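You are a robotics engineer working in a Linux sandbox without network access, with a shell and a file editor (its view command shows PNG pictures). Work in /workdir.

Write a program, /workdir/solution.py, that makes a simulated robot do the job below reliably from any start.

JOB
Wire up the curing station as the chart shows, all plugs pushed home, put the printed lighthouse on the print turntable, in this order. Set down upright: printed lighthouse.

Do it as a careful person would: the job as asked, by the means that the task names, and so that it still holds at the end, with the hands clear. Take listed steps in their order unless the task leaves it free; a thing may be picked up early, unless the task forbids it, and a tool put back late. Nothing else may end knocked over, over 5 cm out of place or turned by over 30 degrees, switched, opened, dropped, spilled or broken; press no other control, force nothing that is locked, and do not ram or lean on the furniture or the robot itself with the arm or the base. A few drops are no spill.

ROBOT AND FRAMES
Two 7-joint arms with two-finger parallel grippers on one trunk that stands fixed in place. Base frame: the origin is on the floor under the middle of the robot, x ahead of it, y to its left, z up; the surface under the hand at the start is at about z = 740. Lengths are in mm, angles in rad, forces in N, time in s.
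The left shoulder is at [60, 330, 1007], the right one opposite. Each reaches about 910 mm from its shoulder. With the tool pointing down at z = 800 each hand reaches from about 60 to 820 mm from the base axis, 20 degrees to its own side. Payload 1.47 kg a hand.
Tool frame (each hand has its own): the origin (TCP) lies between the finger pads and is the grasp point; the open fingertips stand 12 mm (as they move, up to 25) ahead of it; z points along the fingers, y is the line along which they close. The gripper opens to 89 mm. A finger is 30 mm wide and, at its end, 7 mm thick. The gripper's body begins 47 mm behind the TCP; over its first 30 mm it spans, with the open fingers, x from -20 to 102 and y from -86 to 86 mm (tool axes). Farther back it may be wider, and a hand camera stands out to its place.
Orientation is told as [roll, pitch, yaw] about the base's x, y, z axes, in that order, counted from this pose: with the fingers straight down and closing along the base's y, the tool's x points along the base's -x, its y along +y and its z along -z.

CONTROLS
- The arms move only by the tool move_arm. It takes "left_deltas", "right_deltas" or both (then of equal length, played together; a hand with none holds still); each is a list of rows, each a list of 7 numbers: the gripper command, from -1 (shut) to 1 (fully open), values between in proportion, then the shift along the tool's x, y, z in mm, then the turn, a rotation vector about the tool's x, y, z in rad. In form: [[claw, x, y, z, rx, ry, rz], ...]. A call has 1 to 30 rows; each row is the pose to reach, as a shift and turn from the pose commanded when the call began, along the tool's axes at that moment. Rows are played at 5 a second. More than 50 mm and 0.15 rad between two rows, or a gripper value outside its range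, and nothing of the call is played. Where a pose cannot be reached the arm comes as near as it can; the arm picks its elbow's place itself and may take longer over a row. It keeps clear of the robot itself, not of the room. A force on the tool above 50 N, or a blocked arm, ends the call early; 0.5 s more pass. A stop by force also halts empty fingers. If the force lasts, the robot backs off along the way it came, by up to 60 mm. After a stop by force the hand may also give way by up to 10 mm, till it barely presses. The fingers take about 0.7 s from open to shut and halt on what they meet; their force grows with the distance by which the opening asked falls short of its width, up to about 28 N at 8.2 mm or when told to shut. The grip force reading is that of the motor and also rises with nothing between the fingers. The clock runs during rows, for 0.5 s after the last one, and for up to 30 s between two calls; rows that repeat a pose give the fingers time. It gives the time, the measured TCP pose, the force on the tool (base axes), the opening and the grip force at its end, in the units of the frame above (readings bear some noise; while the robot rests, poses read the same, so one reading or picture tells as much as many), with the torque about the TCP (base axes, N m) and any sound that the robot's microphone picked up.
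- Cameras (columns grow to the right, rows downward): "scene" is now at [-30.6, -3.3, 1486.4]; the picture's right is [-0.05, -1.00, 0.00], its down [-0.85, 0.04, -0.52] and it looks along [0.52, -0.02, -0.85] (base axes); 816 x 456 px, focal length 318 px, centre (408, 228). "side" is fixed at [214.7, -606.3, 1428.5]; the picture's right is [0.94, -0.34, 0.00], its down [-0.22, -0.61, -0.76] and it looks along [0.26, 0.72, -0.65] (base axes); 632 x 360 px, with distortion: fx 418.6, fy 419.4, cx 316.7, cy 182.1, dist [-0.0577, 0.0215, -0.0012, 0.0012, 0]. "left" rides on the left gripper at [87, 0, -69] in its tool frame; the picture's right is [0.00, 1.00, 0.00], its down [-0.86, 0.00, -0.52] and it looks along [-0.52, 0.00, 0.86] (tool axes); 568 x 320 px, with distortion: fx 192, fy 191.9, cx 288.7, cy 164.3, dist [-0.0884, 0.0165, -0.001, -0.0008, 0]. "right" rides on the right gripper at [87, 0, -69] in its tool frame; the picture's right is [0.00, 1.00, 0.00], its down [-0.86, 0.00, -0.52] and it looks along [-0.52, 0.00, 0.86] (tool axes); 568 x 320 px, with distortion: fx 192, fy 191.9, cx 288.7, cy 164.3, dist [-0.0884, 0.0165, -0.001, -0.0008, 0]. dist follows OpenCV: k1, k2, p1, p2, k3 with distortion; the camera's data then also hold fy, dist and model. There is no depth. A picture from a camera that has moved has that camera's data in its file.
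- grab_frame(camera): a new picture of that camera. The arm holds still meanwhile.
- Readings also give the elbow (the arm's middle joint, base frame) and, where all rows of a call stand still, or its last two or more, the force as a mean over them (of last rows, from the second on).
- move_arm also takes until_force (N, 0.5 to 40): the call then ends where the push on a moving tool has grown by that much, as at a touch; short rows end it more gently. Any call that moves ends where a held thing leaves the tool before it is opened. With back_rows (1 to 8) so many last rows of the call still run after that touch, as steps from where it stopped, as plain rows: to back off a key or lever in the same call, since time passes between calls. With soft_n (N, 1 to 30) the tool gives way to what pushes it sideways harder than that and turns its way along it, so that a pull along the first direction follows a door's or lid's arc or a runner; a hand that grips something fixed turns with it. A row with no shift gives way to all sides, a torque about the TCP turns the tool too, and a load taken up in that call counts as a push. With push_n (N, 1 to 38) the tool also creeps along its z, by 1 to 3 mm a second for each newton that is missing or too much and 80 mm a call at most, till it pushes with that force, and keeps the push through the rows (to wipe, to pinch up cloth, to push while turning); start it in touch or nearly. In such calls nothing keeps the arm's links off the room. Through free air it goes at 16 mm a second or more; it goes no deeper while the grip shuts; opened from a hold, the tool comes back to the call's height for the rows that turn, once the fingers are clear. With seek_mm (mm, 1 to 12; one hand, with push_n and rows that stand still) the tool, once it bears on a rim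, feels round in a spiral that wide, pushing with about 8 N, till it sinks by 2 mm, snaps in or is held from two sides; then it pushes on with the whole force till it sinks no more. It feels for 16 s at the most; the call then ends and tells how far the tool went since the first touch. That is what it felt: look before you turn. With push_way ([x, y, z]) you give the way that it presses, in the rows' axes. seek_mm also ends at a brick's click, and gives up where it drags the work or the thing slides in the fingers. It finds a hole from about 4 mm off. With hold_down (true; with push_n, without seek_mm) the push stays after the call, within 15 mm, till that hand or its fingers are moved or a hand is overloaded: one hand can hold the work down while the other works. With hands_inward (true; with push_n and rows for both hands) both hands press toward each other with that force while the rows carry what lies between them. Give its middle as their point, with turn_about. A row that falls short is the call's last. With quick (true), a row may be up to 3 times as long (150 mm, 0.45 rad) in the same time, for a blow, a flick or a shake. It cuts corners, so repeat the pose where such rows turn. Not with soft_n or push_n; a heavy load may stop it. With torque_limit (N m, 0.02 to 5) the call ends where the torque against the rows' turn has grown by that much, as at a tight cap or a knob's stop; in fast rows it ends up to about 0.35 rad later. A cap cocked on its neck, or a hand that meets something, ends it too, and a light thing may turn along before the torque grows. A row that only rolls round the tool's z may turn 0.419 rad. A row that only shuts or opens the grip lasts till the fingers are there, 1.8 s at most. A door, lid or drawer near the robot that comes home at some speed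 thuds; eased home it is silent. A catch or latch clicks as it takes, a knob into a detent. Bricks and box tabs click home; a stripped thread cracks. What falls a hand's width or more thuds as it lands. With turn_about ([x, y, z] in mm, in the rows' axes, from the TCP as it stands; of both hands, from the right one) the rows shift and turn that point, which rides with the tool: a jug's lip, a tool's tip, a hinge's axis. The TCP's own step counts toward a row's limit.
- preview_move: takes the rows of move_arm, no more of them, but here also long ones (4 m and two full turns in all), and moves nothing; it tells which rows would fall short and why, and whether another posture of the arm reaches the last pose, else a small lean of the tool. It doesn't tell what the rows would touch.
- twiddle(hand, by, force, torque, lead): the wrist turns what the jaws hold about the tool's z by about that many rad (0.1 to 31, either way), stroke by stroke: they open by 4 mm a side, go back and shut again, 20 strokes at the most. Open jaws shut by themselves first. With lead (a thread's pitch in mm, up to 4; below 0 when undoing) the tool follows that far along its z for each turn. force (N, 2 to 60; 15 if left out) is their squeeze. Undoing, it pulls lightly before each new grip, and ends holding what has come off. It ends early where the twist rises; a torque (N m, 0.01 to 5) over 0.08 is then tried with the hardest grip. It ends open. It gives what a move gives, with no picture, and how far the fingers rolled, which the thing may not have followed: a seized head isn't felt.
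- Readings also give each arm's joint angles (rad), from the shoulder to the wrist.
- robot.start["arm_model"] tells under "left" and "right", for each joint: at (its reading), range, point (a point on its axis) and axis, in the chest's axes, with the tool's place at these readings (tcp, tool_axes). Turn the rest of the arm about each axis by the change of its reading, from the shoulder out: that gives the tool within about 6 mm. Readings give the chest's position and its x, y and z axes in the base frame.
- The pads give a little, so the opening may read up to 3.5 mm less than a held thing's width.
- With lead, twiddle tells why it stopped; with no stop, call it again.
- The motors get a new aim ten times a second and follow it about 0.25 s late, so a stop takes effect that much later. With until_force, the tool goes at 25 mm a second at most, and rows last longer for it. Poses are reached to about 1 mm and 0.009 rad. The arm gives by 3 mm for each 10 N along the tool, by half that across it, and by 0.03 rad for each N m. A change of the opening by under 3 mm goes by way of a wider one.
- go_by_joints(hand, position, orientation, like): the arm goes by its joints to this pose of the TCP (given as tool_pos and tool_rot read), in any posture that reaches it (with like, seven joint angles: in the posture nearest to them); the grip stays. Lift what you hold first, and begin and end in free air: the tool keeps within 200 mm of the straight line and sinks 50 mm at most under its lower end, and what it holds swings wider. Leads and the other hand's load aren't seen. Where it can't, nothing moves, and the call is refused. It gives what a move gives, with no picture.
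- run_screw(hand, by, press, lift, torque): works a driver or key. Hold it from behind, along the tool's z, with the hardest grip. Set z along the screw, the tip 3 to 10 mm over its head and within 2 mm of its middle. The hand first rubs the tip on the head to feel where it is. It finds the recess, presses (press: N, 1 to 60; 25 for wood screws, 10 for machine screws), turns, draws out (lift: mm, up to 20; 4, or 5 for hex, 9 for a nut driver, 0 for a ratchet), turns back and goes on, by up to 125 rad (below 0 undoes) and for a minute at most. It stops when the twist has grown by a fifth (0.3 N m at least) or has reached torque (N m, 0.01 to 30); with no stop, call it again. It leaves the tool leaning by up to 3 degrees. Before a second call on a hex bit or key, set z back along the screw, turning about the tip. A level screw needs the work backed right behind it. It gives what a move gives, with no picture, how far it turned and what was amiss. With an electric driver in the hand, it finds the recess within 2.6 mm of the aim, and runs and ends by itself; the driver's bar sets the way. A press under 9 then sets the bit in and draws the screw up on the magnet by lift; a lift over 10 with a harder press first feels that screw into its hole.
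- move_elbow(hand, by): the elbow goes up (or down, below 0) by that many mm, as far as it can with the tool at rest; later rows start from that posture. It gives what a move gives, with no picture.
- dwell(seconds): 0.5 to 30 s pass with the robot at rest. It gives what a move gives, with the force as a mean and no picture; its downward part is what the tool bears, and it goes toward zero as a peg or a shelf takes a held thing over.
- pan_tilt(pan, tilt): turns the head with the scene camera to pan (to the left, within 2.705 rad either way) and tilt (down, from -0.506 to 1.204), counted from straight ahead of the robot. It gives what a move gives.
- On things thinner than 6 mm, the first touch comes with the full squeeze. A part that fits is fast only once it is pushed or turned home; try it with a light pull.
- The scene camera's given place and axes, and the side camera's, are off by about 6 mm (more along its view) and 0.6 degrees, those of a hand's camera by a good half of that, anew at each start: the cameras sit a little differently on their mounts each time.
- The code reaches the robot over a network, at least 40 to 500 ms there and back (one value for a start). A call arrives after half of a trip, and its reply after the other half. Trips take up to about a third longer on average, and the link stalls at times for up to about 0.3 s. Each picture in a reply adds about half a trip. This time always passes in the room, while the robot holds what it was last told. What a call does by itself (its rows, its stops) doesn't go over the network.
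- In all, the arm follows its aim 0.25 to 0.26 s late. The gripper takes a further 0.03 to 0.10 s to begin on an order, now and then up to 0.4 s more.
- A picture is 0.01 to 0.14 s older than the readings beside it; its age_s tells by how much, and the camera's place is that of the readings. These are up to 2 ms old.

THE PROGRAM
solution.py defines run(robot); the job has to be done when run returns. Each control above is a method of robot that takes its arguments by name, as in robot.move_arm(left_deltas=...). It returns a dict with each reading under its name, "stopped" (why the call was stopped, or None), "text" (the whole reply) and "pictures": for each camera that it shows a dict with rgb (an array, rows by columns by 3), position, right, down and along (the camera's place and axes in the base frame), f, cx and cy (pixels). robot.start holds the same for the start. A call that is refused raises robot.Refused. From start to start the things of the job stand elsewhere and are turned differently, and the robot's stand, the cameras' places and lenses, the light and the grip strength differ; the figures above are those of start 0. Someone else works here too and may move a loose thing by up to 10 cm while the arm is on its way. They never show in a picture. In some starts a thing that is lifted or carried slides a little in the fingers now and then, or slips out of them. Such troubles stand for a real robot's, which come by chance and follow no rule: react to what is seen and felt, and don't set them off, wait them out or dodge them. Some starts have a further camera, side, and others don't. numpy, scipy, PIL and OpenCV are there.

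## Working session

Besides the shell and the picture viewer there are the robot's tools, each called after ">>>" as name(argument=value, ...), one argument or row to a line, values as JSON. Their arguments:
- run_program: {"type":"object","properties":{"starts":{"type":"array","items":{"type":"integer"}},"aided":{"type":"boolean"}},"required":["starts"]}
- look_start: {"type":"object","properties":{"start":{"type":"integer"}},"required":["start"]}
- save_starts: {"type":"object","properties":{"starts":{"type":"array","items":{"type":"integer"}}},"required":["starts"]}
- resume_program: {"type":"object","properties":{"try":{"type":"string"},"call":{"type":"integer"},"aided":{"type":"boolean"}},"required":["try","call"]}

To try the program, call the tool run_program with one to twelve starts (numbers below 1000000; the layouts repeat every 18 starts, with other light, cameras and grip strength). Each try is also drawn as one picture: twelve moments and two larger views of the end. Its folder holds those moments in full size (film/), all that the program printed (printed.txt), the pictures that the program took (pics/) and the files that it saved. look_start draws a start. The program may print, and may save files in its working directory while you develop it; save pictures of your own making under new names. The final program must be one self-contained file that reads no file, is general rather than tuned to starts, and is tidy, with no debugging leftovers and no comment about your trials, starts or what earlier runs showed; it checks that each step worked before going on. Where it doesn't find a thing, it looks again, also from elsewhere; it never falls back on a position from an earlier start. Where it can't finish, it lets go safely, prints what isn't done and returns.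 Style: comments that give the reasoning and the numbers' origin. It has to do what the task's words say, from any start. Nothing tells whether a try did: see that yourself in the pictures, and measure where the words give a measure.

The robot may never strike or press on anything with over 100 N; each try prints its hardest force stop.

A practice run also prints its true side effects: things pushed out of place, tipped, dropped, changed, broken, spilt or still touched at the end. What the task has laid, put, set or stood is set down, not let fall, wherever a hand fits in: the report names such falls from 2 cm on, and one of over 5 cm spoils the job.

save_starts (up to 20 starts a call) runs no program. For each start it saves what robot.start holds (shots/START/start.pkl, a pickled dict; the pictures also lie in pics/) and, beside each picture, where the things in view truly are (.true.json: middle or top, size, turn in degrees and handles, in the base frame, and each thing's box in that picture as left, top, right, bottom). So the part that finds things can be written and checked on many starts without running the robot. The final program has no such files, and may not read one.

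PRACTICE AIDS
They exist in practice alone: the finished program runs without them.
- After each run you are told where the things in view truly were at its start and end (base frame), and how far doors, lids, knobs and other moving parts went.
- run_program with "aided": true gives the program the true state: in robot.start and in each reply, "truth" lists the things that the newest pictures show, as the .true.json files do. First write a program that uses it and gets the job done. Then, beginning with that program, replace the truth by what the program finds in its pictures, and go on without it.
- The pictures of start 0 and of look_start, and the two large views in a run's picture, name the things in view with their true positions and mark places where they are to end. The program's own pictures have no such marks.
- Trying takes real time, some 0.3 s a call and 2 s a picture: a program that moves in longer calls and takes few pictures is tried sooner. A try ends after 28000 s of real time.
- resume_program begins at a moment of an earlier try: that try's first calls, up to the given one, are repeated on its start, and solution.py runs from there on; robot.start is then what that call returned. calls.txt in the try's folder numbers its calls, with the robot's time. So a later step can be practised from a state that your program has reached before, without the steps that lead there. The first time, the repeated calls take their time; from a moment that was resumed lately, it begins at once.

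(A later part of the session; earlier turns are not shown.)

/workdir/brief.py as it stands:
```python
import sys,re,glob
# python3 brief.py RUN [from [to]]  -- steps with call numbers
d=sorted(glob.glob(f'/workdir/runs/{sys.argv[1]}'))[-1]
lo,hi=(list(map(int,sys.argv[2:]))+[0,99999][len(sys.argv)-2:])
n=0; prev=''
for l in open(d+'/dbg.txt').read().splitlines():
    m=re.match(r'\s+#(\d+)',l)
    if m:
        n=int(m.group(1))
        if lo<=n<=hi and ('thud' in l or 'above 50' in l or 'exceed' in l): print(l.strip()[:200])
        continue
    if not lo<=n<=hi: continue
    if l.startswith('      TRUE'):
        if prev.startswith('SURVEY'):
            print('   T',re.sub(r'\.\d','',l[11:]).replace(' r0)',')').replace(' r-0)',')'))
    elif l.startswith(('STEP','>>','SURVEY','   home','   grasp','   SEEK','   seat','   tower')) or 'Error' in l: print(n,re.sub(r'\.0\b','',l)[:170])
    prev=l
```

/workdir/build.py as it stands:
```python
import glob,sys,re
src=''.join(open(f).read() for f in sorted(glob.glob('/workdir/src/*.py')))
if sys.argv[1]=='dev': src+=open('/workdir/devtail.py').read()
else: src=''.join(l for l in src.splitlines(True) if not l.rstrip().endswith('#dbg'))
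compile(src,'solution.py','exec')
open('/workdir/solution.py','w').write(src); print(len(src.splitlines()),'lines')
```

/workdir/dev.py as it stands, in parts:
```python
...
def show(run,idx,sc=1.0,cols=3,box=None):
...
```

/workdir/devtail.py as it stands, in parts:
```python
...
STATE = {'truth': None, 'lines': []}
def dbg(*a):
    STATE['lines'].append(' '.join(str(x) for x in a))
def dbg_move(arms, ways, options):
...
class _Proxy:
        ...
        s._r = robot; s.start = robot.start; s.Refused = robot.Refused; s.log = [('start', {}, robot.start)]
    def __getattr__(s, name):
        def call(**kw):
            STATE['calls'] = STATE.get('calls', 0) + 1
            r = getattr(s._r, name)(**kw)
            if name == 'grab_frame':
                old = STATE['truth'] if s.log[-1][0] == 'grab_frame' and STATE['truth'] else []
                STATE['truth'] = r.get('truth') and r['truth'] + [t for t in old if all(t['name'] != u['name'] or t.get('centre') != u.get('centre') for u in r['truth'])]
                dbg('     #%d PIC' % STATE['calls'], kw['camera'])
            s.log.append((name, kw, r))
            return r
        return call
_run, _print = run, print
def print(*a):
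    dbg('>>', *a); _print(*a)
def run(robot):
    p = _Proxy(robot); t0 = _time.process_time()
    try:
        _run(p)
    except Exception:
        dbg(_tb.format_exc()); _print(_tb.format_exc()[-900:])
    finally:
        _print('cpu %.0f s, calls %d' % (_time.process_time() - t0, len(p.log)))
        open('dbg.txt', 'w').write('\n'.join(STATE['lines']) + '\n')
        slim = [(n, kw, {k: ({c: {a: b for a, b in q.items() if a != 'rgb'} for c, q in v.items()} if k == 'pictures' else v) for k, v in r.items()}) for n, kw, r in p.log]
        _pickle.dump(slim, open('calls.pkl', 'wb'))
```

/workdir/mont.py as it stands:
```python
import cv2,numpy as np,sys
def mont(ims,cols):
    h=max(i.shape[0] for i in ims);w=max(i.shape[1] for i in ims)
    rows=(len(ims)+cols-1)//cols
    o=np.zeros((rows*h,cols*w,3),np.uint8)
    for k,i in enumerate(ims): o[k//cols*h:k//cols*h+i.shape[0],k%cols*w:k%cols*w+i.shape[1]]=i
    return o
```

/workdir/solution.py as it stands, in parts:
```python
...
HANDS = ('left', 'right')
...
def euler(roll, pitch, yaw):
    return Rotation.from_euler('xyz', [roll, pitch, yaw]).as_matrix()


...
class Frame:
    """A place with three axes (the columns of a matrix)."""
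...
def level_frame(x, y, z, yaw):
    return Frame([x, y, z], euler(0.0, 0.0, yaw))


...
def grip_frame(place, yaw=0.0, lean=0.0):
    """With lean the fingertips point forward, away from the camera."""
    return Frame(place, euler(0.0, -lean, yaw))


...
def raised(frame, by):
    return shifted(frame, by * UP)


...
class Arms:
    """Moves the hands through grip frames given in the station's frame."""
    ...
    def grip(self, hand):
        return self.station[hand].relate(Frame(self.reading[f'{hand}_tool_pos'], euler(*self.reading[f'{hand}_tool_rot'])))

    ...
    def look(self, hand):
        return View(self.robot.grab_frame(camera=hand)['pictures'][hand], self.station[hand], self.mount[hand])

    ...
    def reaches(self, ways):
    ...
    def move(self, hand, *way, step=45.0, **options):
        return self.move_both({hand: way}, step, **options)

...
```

>>> run_program(
  starts=[1,11],
  aided=true,
)

```text
start 1: the program did not end by itself; ended at 284 s after 182 calls; force stops 0; side effects: the physics blew up; closet left wall is still touched; upper shelf is still touched; pressed on front wall with the arm or base; pressed on door post with the arm or base; pressed on upper shelf with the arm or base; picture: runs/007_start1/film.png
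truly, at the start (base frame, mm): red lead middle [423.0, 17.0, 744.0]; red plug middle [514.0, 78.0, 747.0], turned -57.0 degrees; red plug middle [549.0, 23.0, 747.0], turned -57.0 degrees; green lead middle [379.0, -183.0, 743.0]; green plug middle [500.0, -179.0, 747.0], turned -104.0 degrees; green plug middle [484.0, -243.0, 747.0], turned -104.0 degrees; blue lead middle [287.0, 150.0, 743.0]; blue plug middle [397.0, 198.0, 747.0], turned -82.0 degrees; blue plug middle [406.0, 133.0, 747.0], turned -82.0 degrees; yellow lead middle [364.0, -1.0, 743.0]; yellow plug middle [483.0, -20.0, 747.0], turned -115.0 degrees; yellow plug middle [455.0, -80.0, 747.0], turned -115.0 degrees; printed lighthouse middle [501.0, 272.0, 770.0], turned -73.0 degrees; print turntable top [626.0, -205.0, 816.0], turned -90.0 degrees; short mould wall middle [415.0, -495.0, 773.0], turned -90.0 degrees; long mould wall middle [461.0, -495.0, 773.0], turned -90.0 degrees
Trying anew: the yellow plug gives way before the fingers.
Trying anew: stopped in row 1: the simulation cannot go on; the commanded pose is now the measured one.

start 11: the program ran to its end; ended at 487 s after 299 calls; force stops 3, the hardest at 65 N; side effects: none; picture: runs/007_start11/film.png
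truly, at the start (base frame, mm): red lead middle [312.0, -28.0, 744.0]; red plug middle [429.0, 30.0, 747.0], turned -79.0 degrees; red plug middle [420.0, -38.0, 747.0], turned -69.0 degrees; green lead middle [264.0, -92.0, 745.0]; green plug middle [382.0, -119.0, 747.0], turned -119.0 degrees; green plug middle [349.0, -178.0, 747.0], turned -122.0 degrees; blue lead middle [353.0, 197.0, 743.0]; blue plug middle [457.0, 259.0, 747.0], turned -75.0 degrees; blue plug middle [473.0, 195.0, 747.0], turned -75.0 degrees; yellow lead middle [340.0, -92.0, 754.0]; yellow plug middle [451.0, -84.0, 749.0], turned -102.0 degrees; yellow plug middle [457.0, -134.0, 750.0], turned -106.0 degrees; printed lighthouse middle [390.0, 290.0, 770.0], turned -68.0 degrees; print turntable top [576.0, -205.0, 816.0], turned -90.0 degrees; long mould wall middle [411.0, -495.0, 773.0], turned -90.0 degrees; long mould wall middle [457.0, -495.0, 773.0], turned -90.0 degrees
truly, at the end (base frame, mm): red lead middle [425.0, 130.0, 767.0]; red plug middle [517.0, 254.0, 776.0], turned -87.0 degrees; red plug middle [382.0, 84.0, 748.0], turned -44.0 degrees; green lead middle [427.0, -136.0, 756.0]; green plug middle [465.0, 20.0, 747.0], turned -81.0 degrees; green plug middle [519.0, -205.0, 776.0], turned -90.0 degrees; blue lead middle [429.0, 62.0, 768.0]; blue plug middle [519.0, 135.0, 776.0], turned -90.0 degrees; blue plug middle [516.0, -57.0, 776.0], turned -93.0 degrees; yellow lead middle [416.0, -207.0, 760.0]; yellow plug middle [519.0, -104.0, 776.0], turned -90.0 degrees; yellow plug middle [518.0, -324.0, 776.0], turned -92.0 degrees; printed lighthouse middle [333.0, 353.0, 770.0], turned -68.0 degrees; print turntable top [576.0, -205.0, 816.0], turned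 -90.0 degrees; wiring chart middle [761.0, -58.0, 873.0], turned -89.0 degrees; enamel pot middle [278.0, 430.0, 761.0], turned -90.0 degrees
Trying anew: the green plug is not between the fingers.
Trying anew: the green plug gives way before the fingers.
Trying anew: the fingers met something over the green plug.
Trying anew: the green plug is not between the fingers.
Trying anew: a lead hangs in the fingers.
Trying anew: the fingers did not close on the red plug alone.
Trying anew: an arm fell short of its goal.
Trying anew: stopped in row 4 (left hand): the force on the tool passed its limit at 65 N (the readings are from after the stop) (hand on the other arm); the commanded pose is now the measured one.
Trying anew: stopped in row 3 (right hand): the force on the tool passed its limit at 54 N (the readings are from after the stop) (hand on the other arm); the commanded pose is now the measured one.
Trying anew: stopped in row 3 (right hand): the force on the tool passed its limit at 50 N (the readings are from after the stop); the commanded pose is now the measured one.
Giving up: the wiring does not come right.
cpu 59 s, calls 300
```

```bash
cd /workdir && ls runs/007_start1; python3 brief.py 007_start1 | cut -c1-175; tail -12 runs/007_start1/calls.txt | cut -c1-200;  python3 brief.py 007_start11 | cut -c1-175
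```

```text
calls.txt
film
film.png
pics
printed.txt
solution.py
171 270.0 s move_arm
172 272.1 s move_arm
173 273.6 s move_arm
174 273.7 s grab_frame
175 274.8 s move_arm
176 275.0 s grab_frame
177 276.3 s move_arm
178 277.7 s move_arm
179 279.8 s move_arm
180 282.7 s move_arm
181 282.9 s grab_frame
182 283.8 s move_arm
23    tower [((-142.5 324.8 -0 y0 r90), 0.88)]
26    tower (-142.3 324.3 -0 y0 r90) 0.88
28    tower (-142.5 324.7 -0 y0 r90) 0.91
36    tower set (-199.2 387.1 -0 y0 r90) 0.88
39 SURVEY filled []
   T r(-103 66 7 y11) r(-112 -2 7 y21) g(-150 -83 7 y-29) g(-183 -142 7 y-32) b(-76 295 7 y15) b(-60 231 7 y15) y(-81 -47 9 y-12 r1) y(-75 -97 10 y-16 r7)
39 STEP right green (-184.1 -143.2 7.5 y-32 r1) to -170  cost 0.4
42    grasp 0 24 (-8 -0 20.7 y0 r7) covered False
52    home True depth 1
57 SURVEY filled [-170]
   T r(-103 66 7 y15) r(-112 -2 7 y21) g(-150 -85 7 y-38) g(-13 -168 36 y0) b(-76 295 7 y15) b(-60 231 7 y15) y(-81 -49 7 y-11 r1) y(-75 -98 9 y-15 r9)
57 STEP right yellow (-77.2 -100 9.6 y-14 r-6) to -290  cost 0.88
63    grasp 0 24 (-13.5 0.1 22.7 y0 r20) covered False
73    SEEK from 3.2
74    home True depth 1.8
79 SURVEY filled [-290, -170]
   T r(-121 44 7 y52) r(-107 -25 7 y67) g(-95 -75 7 y33) g(-13 -168 36 y0) b(-76 295 7 y15) b(-60 231 7 y15) y(-50 -40 7 y25) y(-14 -288 37 y0 r3)
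79 STEP right yellow (-51.4 -43 7.1 y26 r2) to -69  cost 1.2
82    grasp 0 24 (-8 0 20.7 y0 r7) covered False
92    home True depth -0.1
97 SURVEY filled [-290, -170, -69]
   T r(-121 43 7 y53) r(-90 -19 7 y74 r2) g(-78 -65 7 y43) g(-13 -168 36 y0) b(-76 295 7 y15) b(-60 231 7 y15) y(-13 -67 36 y0 r1) y(-14 -288 37 y0 r2)
97 STEP left red (-122.3 41.9 7.5 y53 r1) to 290  cost 2.37
100    grasp 0 24 (-8 -0 20.7 y0 r7) covered False
110    home True depth -0.2
115 SURVEY filled [-290, -170, -69, 290]
   T r(-14 291 36 y0) r(-39 -8 9 y5 r9) g(-76 -27 7 y-38) g(-13 -168 36 y0) b(-76 295 7 y15) b(-60 231 7 y15) y(-13 -67 36 y0 r1) y(-14 -287 36 y-1 r1)
115 STEP right red (-41.3 -10.3 10.1 y5 r-5) to 69  cost 0.2
121    grasp 0 24 (-8 0.1 20.7 y0 r7) covered False
131    home True depth 0.8
136 SURVEY filled [-290, -170, -69, 69, 290]
   T r(-14 291 36 y0) r(-13 70 36 y0 r1) g(-90 74 13 y56 r13) g(-13 -168 36 y0) b(-76 295 7 y15) b(-60 231 7 y15) y(-13 -67 36 y0 r1) y(-14 -287 36 y-2 r1)
136 STEP left green (-91.1 72.8 12.1 y66 r-10) to 23  cost 1.04
142    grasp 0.9 24 (8.6 -0.7 24.7 y-0 r9) covered False
150 >> Trying anew: the green plug is not between the fingers.
156 SURVEY filled [-290, -170, -69, 69, 290]
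   T r(-14 291 36 y1) r(-14 69 36 y4) g(-86 56 11 y56 r8) g(-13 -168 36 y0) b(-76 295 7 y15) b(-60 231 7 y15) y(-13 -67 36 y0 r1) y(-14 -287 36 y-2 r1)
156 STEP left blue (-60 229 7.5 y14 r2) to -23  cost 1.57
159    grasp 0 24 (-8 -0 20.7 y-0 r7) covered False
169    home True depth 1.2
174 SURVEY filled [-290, -170, -69, -23, 69, 290]
   T r(-14 291 36 y1) r(-14 69 36 y3) g(-83 52 11 y59 r8) g(-13 -168 36 y0) b(-67 300 7 y62) b(-15 -21 36 y0) y(-13 -67 36 y0 r1) y(-14 -287 36 y-2 r1)
174 STEP left blue (-66.8 298.5 7.2 y61 r1) to 170  cost 1.1
180    grasp 1.03 24 (16 -0 24.1 y-0 r7) covered False
191    home True depth 0.1
196 SURVEY filled [-290, -170, -69, -23, 69, 170, 290]
   T r(-15 289 36 y5) r(-14 69 36 y3) g(-83 52 11 y59 r8) g(-13 -168 36 y0) b(-14 171 36 y0) b(-15 -21 36 y-1) y(-13 -67 36 y0 r1) y(-14 -287 36 y-2 r1)
196 STEP left green (-84 50.5 10.8 y64 r-6) to 23  cost 2.99
202    grasp 1.4 24 (39.4 -0 28.3 y-0 r7) covered True
210 >> Trying anew: the green plug gives way before the fingers.
223 SURVEY filled [-290, -170, -69, -23, 170, 290]
   T r(-16 290 36 y4) r(-38 71 7 y14) g(-101 43 8 y66 r3) g(-13 -168 36 y0) b(-14 171 36 y0) b(-15 -20 37 y-2 r2) y(-13 -67 36 y0) y(-14 -287 36 y-2 r1)
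223 STEP left red (-39.8 69 8 y16 r2) to 69  cost 0.87
226    grasp 0 24 (-8 0 20.7 y-0 r7) covered False
236    home True depth -0.3
241 SURVEY filled [-290, -170, -69, -23, 69, 170, 290]
   T r(-16 290 36 y4) r(-13 70 36 y0) g(-80 51 14 y41 r20) g(-13 -168 36 y0) b(-14 171 36 y0) b(-15 -20 36 y-2 r1) y(-13 -67 36 y0) y(-14 -287 36 y-2)
241 STEP left green (-79.5 49.5 11.8 y66 r-8) to 23  cost 3.1
247    grasp 1.5 20 (33.1 -1 36.7 y-1 r17) covered True
249 >> Trying anew: the fingers met something over the green plug.
255 SURVEY filled [-290, -170, -69, -23, 69, 170, 290]
   T r(-16 290 36 y4) r(-15 69 37 y2 r2) g(-77 43 15 y33 r24) g(-13 -168 36 y0) b(-14 171 36 y0) b(-15 -20 36 y-2 r1) y(-13 -67 36 y0) y(-14 -287 36 y-2)
255 STEP left green (-76.3 42 12.2 y66 r-10) to 23  cost 7.17
261    grasp 1.59 24 (-64.4 0 -4 y-0 r19) covered True
269 >> Trying anew: the green plug is not between the fingers.
#273 t441 l to (-175.0 120.0 175.0 y0 r0) -> (-174.5 119.6 174.9 y-0 r-0) F [-0.1, -0.2, -1.0] gap 3.1   {'heard': 'pop, thud'}
273 >> Trying anew: a lead hangs in the fingers.
281 SURVEY filled [-290, -170, -69, -23, 170, 290]
   T r(-16 290 36 y3) r(-152 118 10 y50 r2) g(-67 56 7 y9 r1) g(-13 -168 36 y0) b(-14 171 36 y0) b(-16 -20 37 y-3 r1) y(-13 -67 36 y0) y(-14 -287 36 y-2)
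281 STEP right red (-151.3 116.4 10.9 y-134 r-1) to 69  cost 5.21
287    grasp 1.2 24 (28 -0 22.3 y-0 r7) covered True
292 >> Trying anew: the fingers did not close on the red plug alone.
296 >> Trying anew: an arm fell short of its goal.
297 >> Trying anew: stopped in row 4 (left hand): the force on the tool passed its limit at 65 N (the readings are from after the stop) (hand on the other arm); the commanded
298 >> Trying anew: stopped in row 3 (right hand): the force on the tool passed its limit at 54 N (the readings are from after the stop) (hand on the other arm); the commande
299 >> Trying anew: stopped in row 3 (right hand): the force on the tool passed its limit at 50 N (the readings are from after the stop); the commanded pose is now the measur
299 >> Giving up: the wiring does not come right.Traceback (most recent call last):
  File "/workdir/brief.py", line 6, in <module>
    for l in open(d+'/dbg.txt').read().splitlines():
             ~~~~^^^^^^^^^^^^^^
FileNotFoundError: [Errno 2] No such file or directory: '/workdir/runs/007_start1/dbg.txt'
```

View /workdir/runs/007_start1/film.png

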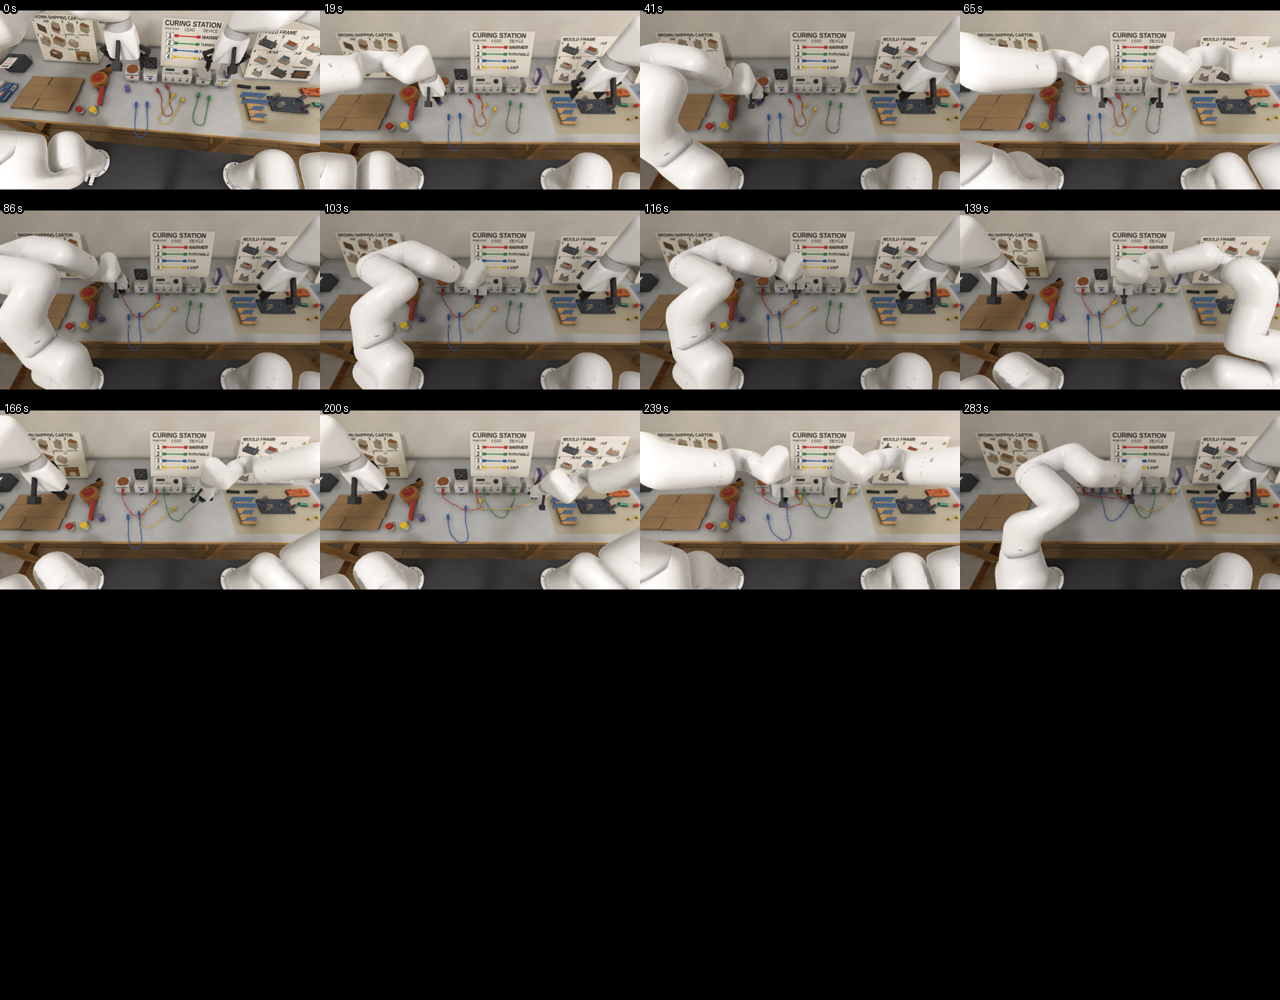

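```bash
cd /workdir && ls runs/007_start1/pics | grep png | tail -22 | tr '\n' ' '; python3 - <<'E'
from dev import *
fs=sorted(glob.glob('runs/007_start1/pics/*.png'),key=lambda f:int(os.path.basename(f).split('_')[0]))[-8:]
ims=[]
for f in fs:
    im=cv2.imread(f)[::-1,::-1].copy(); cv2.putText(im,os.path.basename(f),(5,20),0,.7,(255,0,255),2); ims.append(im)
cv2.imwrite('v/a.png',mont(ims,2))
show('007_start11',[38,78,96,114,135,139,145,199],1.0,2)
E
```

```text
134_right.png 138_right.png 141_right.png 147_right.png 153_left.png 154_right.png 158_right.png 160_right.png 166_right.png 168_right.png 170_right.png 175_left.png 176_right.png 180_left.png 183_left.png 189_left.png 195_left.png 196_right.png 200_left.png 204_left.png 206_left.png 212_left.png Traceback (most recent call last):
  File "<stdin>", line 7, in <module>
  File "/workdir/dev.py", line 30, in show
    cam,p=picture(d,C,i); im=p['rgb'][:,:,::-1]
          ~~~~~~~^^^^^^^
  File "/workdir/dev.py", line 22, in picture
    (cam,p),=C[i][2]['pictures'].items()
    ^^^^^^^^
ValueError: not enough values to unpack (expected 1, got 0)
```

View /workdir/v/a.png

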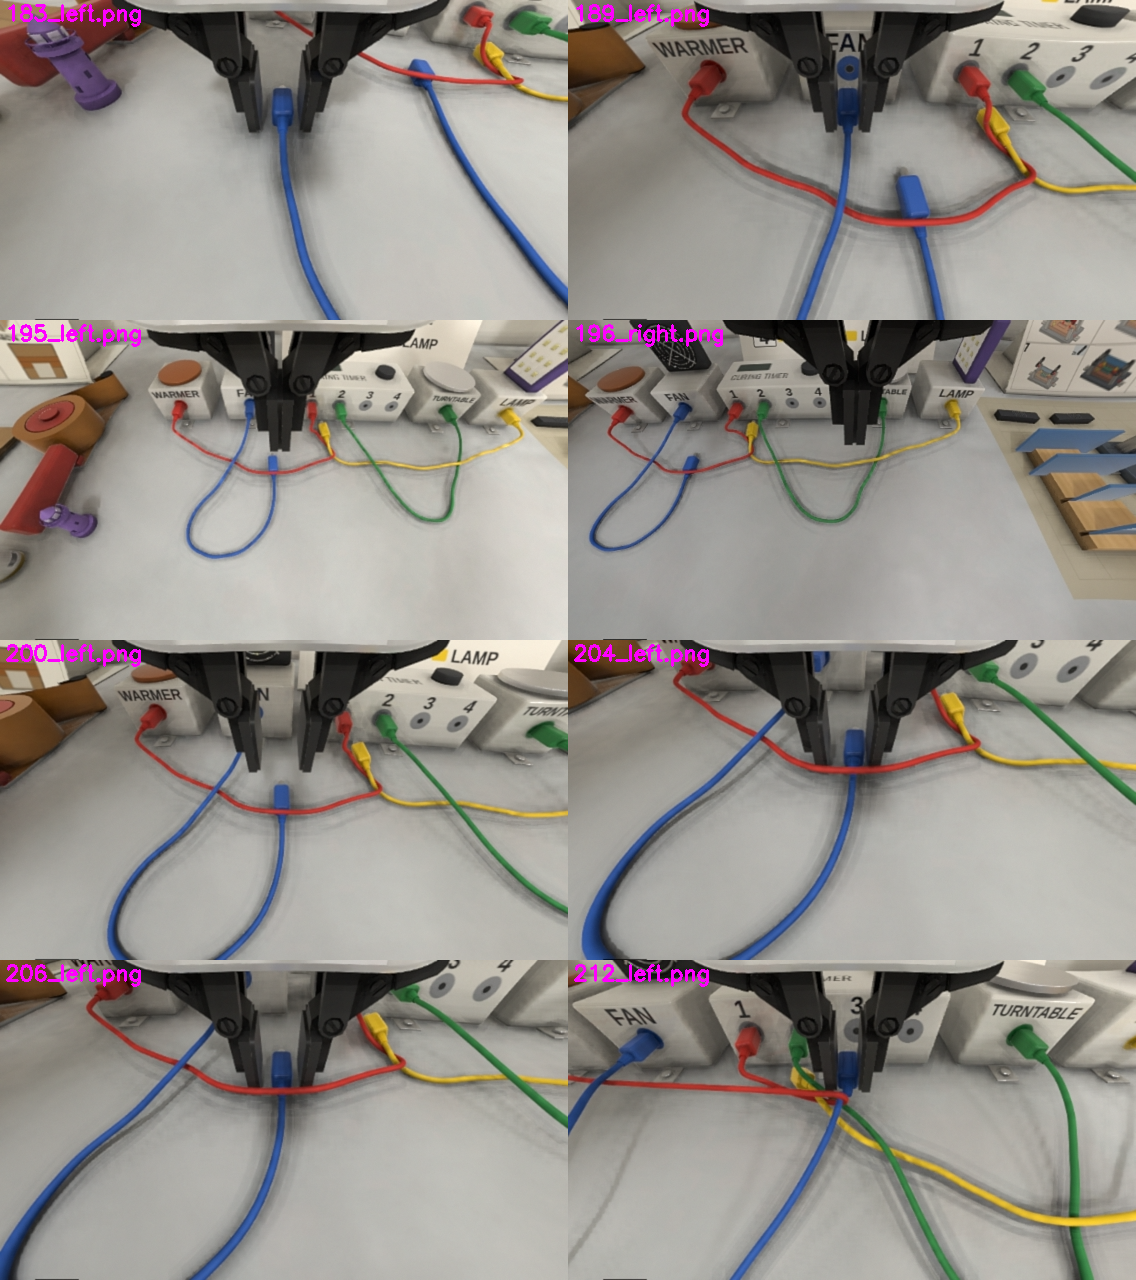

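```bash
cd /workdir && python3 - <<'E'
from dev import *
show('007_start11',[39,57,79,97,115,136,156,196,241,281],1.0,2)
E
```

```text
(no output)
```

View /workdir/v/s.png

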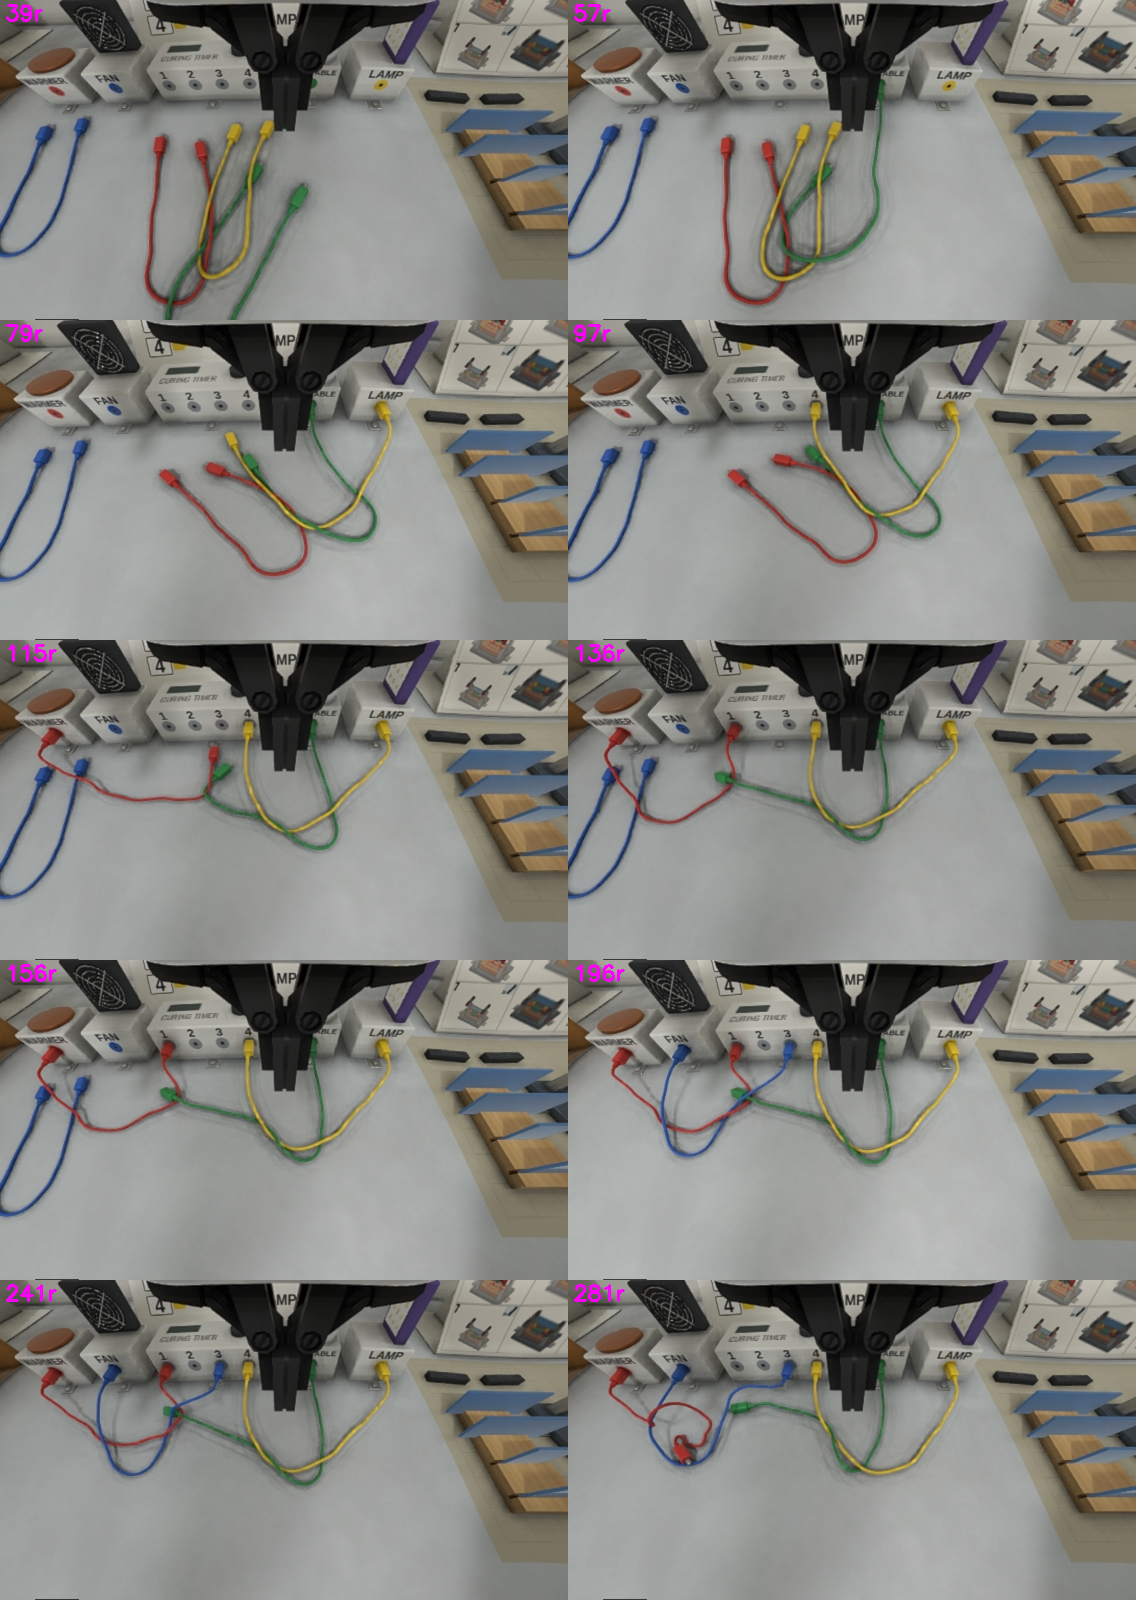

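```bash
cd /workdir && python3 - <<'E'
p='devtail.py'; s=open(p).read()
s=s.replace("""    STATE['lines'].append(' '.join(str(x) for x in a))""","""    line = ' '.join(str(x) for x in a)
    STATE['lines'].append(line)
    if STATE.get('live'):
        with open('dbg.txt', 'a') as f: f.write(line + '\\n')""")
s=s.replace("    p = _Proxy(robot); t0","    STATE['live'] = True\n    p = _Proxy(robot); t0")
s=s.replace("""            s.log.append((name, kw, r))
""","""            s.log.append((name, kw, r))
            if name == 'grab_frame' or STATE['calls'] % 10 == 0 or 'cannot go on' in str(r.get('stopped')): s.save()
""")
s=s.replace("    def __getattr__(s, name):","""    def save(s):
        slim = [(n, kw, {k: ({c: {a: b for a, b in q.items() if a != 'rgb'} for c, q in v.items()} if k == 'pictures' else v) for k, v in r.items()}) for n, kw, r in s.log]
        _pickle.dump(slim, open('calls.pkl', 'wb'))
    def __getattr__(s, name):""")
a=s.index("        open('dbg.txt', 'w')"); s=s[:a]+"        p.save()\n"
open(p,'w').write(s)
open('build.py','w').write('''import glob,sys,re
src=''.join(open(f).read() for f in sorted(glob.glob('/workdir/src/*.py')))
if len(sys.argv)>2: src+=open(sys.argv[2]).read()
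if sys.argv[1]=='dev': src+=open('/workdir/devtail.py').read()
else: src=''.join(l for l in src.splitlines(True) if not l.rstrip().endswith('#dbg'))
compile(src,'solution.py','exec')
open('/workdir/solution.py','w').write(src); print(len(src.splitlines()),'lines')
''')
E
cat > e1.py <<'E'

def run(robot):
    arms = Arms(robot)
    for h in HANDS: arms.station[h] = level_frame(583.5, -35, 740, 0); arms.opening[h] = 0.0
    here = arms.grip('left'); print(here)
    watch = Frame([-170, -210, 190], euler(0, -0.75, 1.35))
    for lean in (0.6, 0.8, 1.0, 1.2):
        print(lean, arms.reaches({'left': [grip_frame([*here.place[:2], 120], here.yaw, lean)]}))
    arms.move('right', watch)
    def pics():
        arms.look('left'); arms.look('right')
    arms.move('left', raised(here, 15), grip_frame([*here.place[:2], 75], here.yaw, 0.5), step=12.); pics()
    arms.move('left', grip_frame([*here.place[:2], 120], here.yaw, 0.9), step=12.); pics()
    arms.move('left', grip_frame([here.place[0] - 40, here.place[1], 200], here.yaw, 0.12), step=12., until_force=4.); pics()
    arms.move('left', grip_frame([here.place[0] - 40, here.place[1], 300], here.yaw, 0.12), step=12., until_force=4.); pics()
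E
python3 build.py dev e1.py
```

```text
1363 lines
```

>>> resume_program(
  try="007_start1",
  call=178,
  aided=true,
)

```text
start 1: the program ran to its end; ended at 280 s after 5 calls; force stops 0; side effects: none; picture: runs/008_start1/film.png
truly, at the start (base frame, mm): red lead middle [423.0, 17.0, 744.0]; red plug middle [514.0, 78.0, 747.0], turned -57.0 degrees; red plug middle [549.0, 23.0, 747.0], turned -57.0 degrees; green lead middle [379.0, -183.0, 743.0]; green plug middle [500.0, -179.0, 747.0], turned -104.0 degrees; green plug middle [484.0, -243.0, 747.0], turned -104.0 degrees; blue lead middle [287.0, 150.0, 743.0]; blue plug middle [397.0, 198.0, 747.0], turned -82.0 degrees; blue plug middle [406.0, 133.0, 747.0], turned -82.0 degrees; yellow lead middle [364.0, -1.0, 743.0]; yellow plug middle [483.0, -20.0, 747.0], turned -115.0 degrees; yellow plug middle [455.0, -80.0, 747.0], turned -115.0 degrees; printed lighthouse middle [501.0, 272.0, 770.0], turned -73.0 degrees; print turntable top [626.0, -205.0, 816.0], turned -90.0 degrees; short mould wall middle [415.0, -495.0, 773.0], turned -90.0 degrees; long mould wall middle [461.0, -495.0, 773.0], turned -90.0 degrees
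truly, at the end (base frame, mm): red lead middle [494.0, 111.0, 758.0]; red plug middle [569.0, 255.0, 776.0], turned -89.0 degrees; red plug middle [567.0, 34.0, 776.0], turned -90.0 degrees; green lead middle [461.0, -113.0, 758.0]; green plug middle [567.0, -13.0, 776.0], turned -88.0 degrees; green plug middle [567.0, -205.0, 776.0], turned -90.0 degrees; blue lead middle [425.0, 176.0, 751.0]; blue plug middle [569.0, 135.0, 776.0], turned -90.0 degrees; blue plug middle [443.0, 88.0, 747.0], turned -120.0 degrees; yellow lead middle [493.0, -156.0, 757.0]; yellow plug middle [535.0, 28.0, 750.0], turned -65.0 degrees; yellow plug middle [569.0, -325.0, 776.0], turned -90.0 degrees; printed lighthouse middle [380.0, 354.0, 770.0], turned -73.0 degrees; print turntable top [626.0, -205.0, 816.0], turned -90.0 degrees; short mould wall middle [369.0, -495.0, 773.0], turned -90.0 degrees; short mould wall middle [415.0, -495.0, 773.0], turned -90.0 degrees
(-107.3 131.4 31.1 y2 r7)
0.6 True
0.8 True
1.0 True
1.2 True
Traceback (most recent call last):
  File "solution.py", line 1358, in run
    _run(p)
    ~~~~^^^
  File "solution.py", line 1291, in run
    arms.move('right', watch)
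    ~~~~~~~~~^^^^^^^^^^^^^^^^
  File "solution.py", line 772, in move
    return self.move_both({hand: way}, step, **options)
           ~~~~~~~~~~~~~~^^^^^^^^^^^^^^^^^^^^^^^^^^^^^^
  File "solution.py", line 768, in move_both
    raise Trouble('an arm fell short of its goal')
<run_path>.Trouble: an arm fell short of its goal

cpu 0 s, calls 6
```

```bash
cd /workdir && ls runs | tail -2 && cat runs/008*/dbg.txt | cut -c1-200
```

```text
007_start11
008_start1
>> (-107.3 131.4 31.1 y2 r7)
   preview every row is in reach
>> 0.6 True
   preview every row is in reach
>> 0.8 True
   preview every row is in reach
>> 1.0 True
   preview every row is in reach
>> 1.2 True
     #5 t280 r to (-170.0 -210.0 190.0 y77 r43) -> (-199.6 -261.3 230.4 y51 r29) F [-0.2, 0.1, 0.0] gap 0.0   {'right hand out of reach, approached as far as the arm can': 'row 12 (row 12: joint 2, 7 
Traceback (most recent call last):
  File "solution.py", line 1358, in run
    _run(p)
    ~~~~^^^
  File "solution.py", line 1291, in run
    arms.move('right', watch)
    ~~~~~~~~~^^^^^^^^^^^^^^^^
  File "solution.py", line 772, in move
    return self.move_both({hand: way}, step, **options)
           ~~~~~~~~~~~~~~^^^^^^^^^^^^^^^^^^^^^^^^^^^^^^
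  File "solution.py", line 768, in move_both
    raise Trouble('an arm fell short of its goal')
<run_path>.Trouble: an arm fell short of its goal
```

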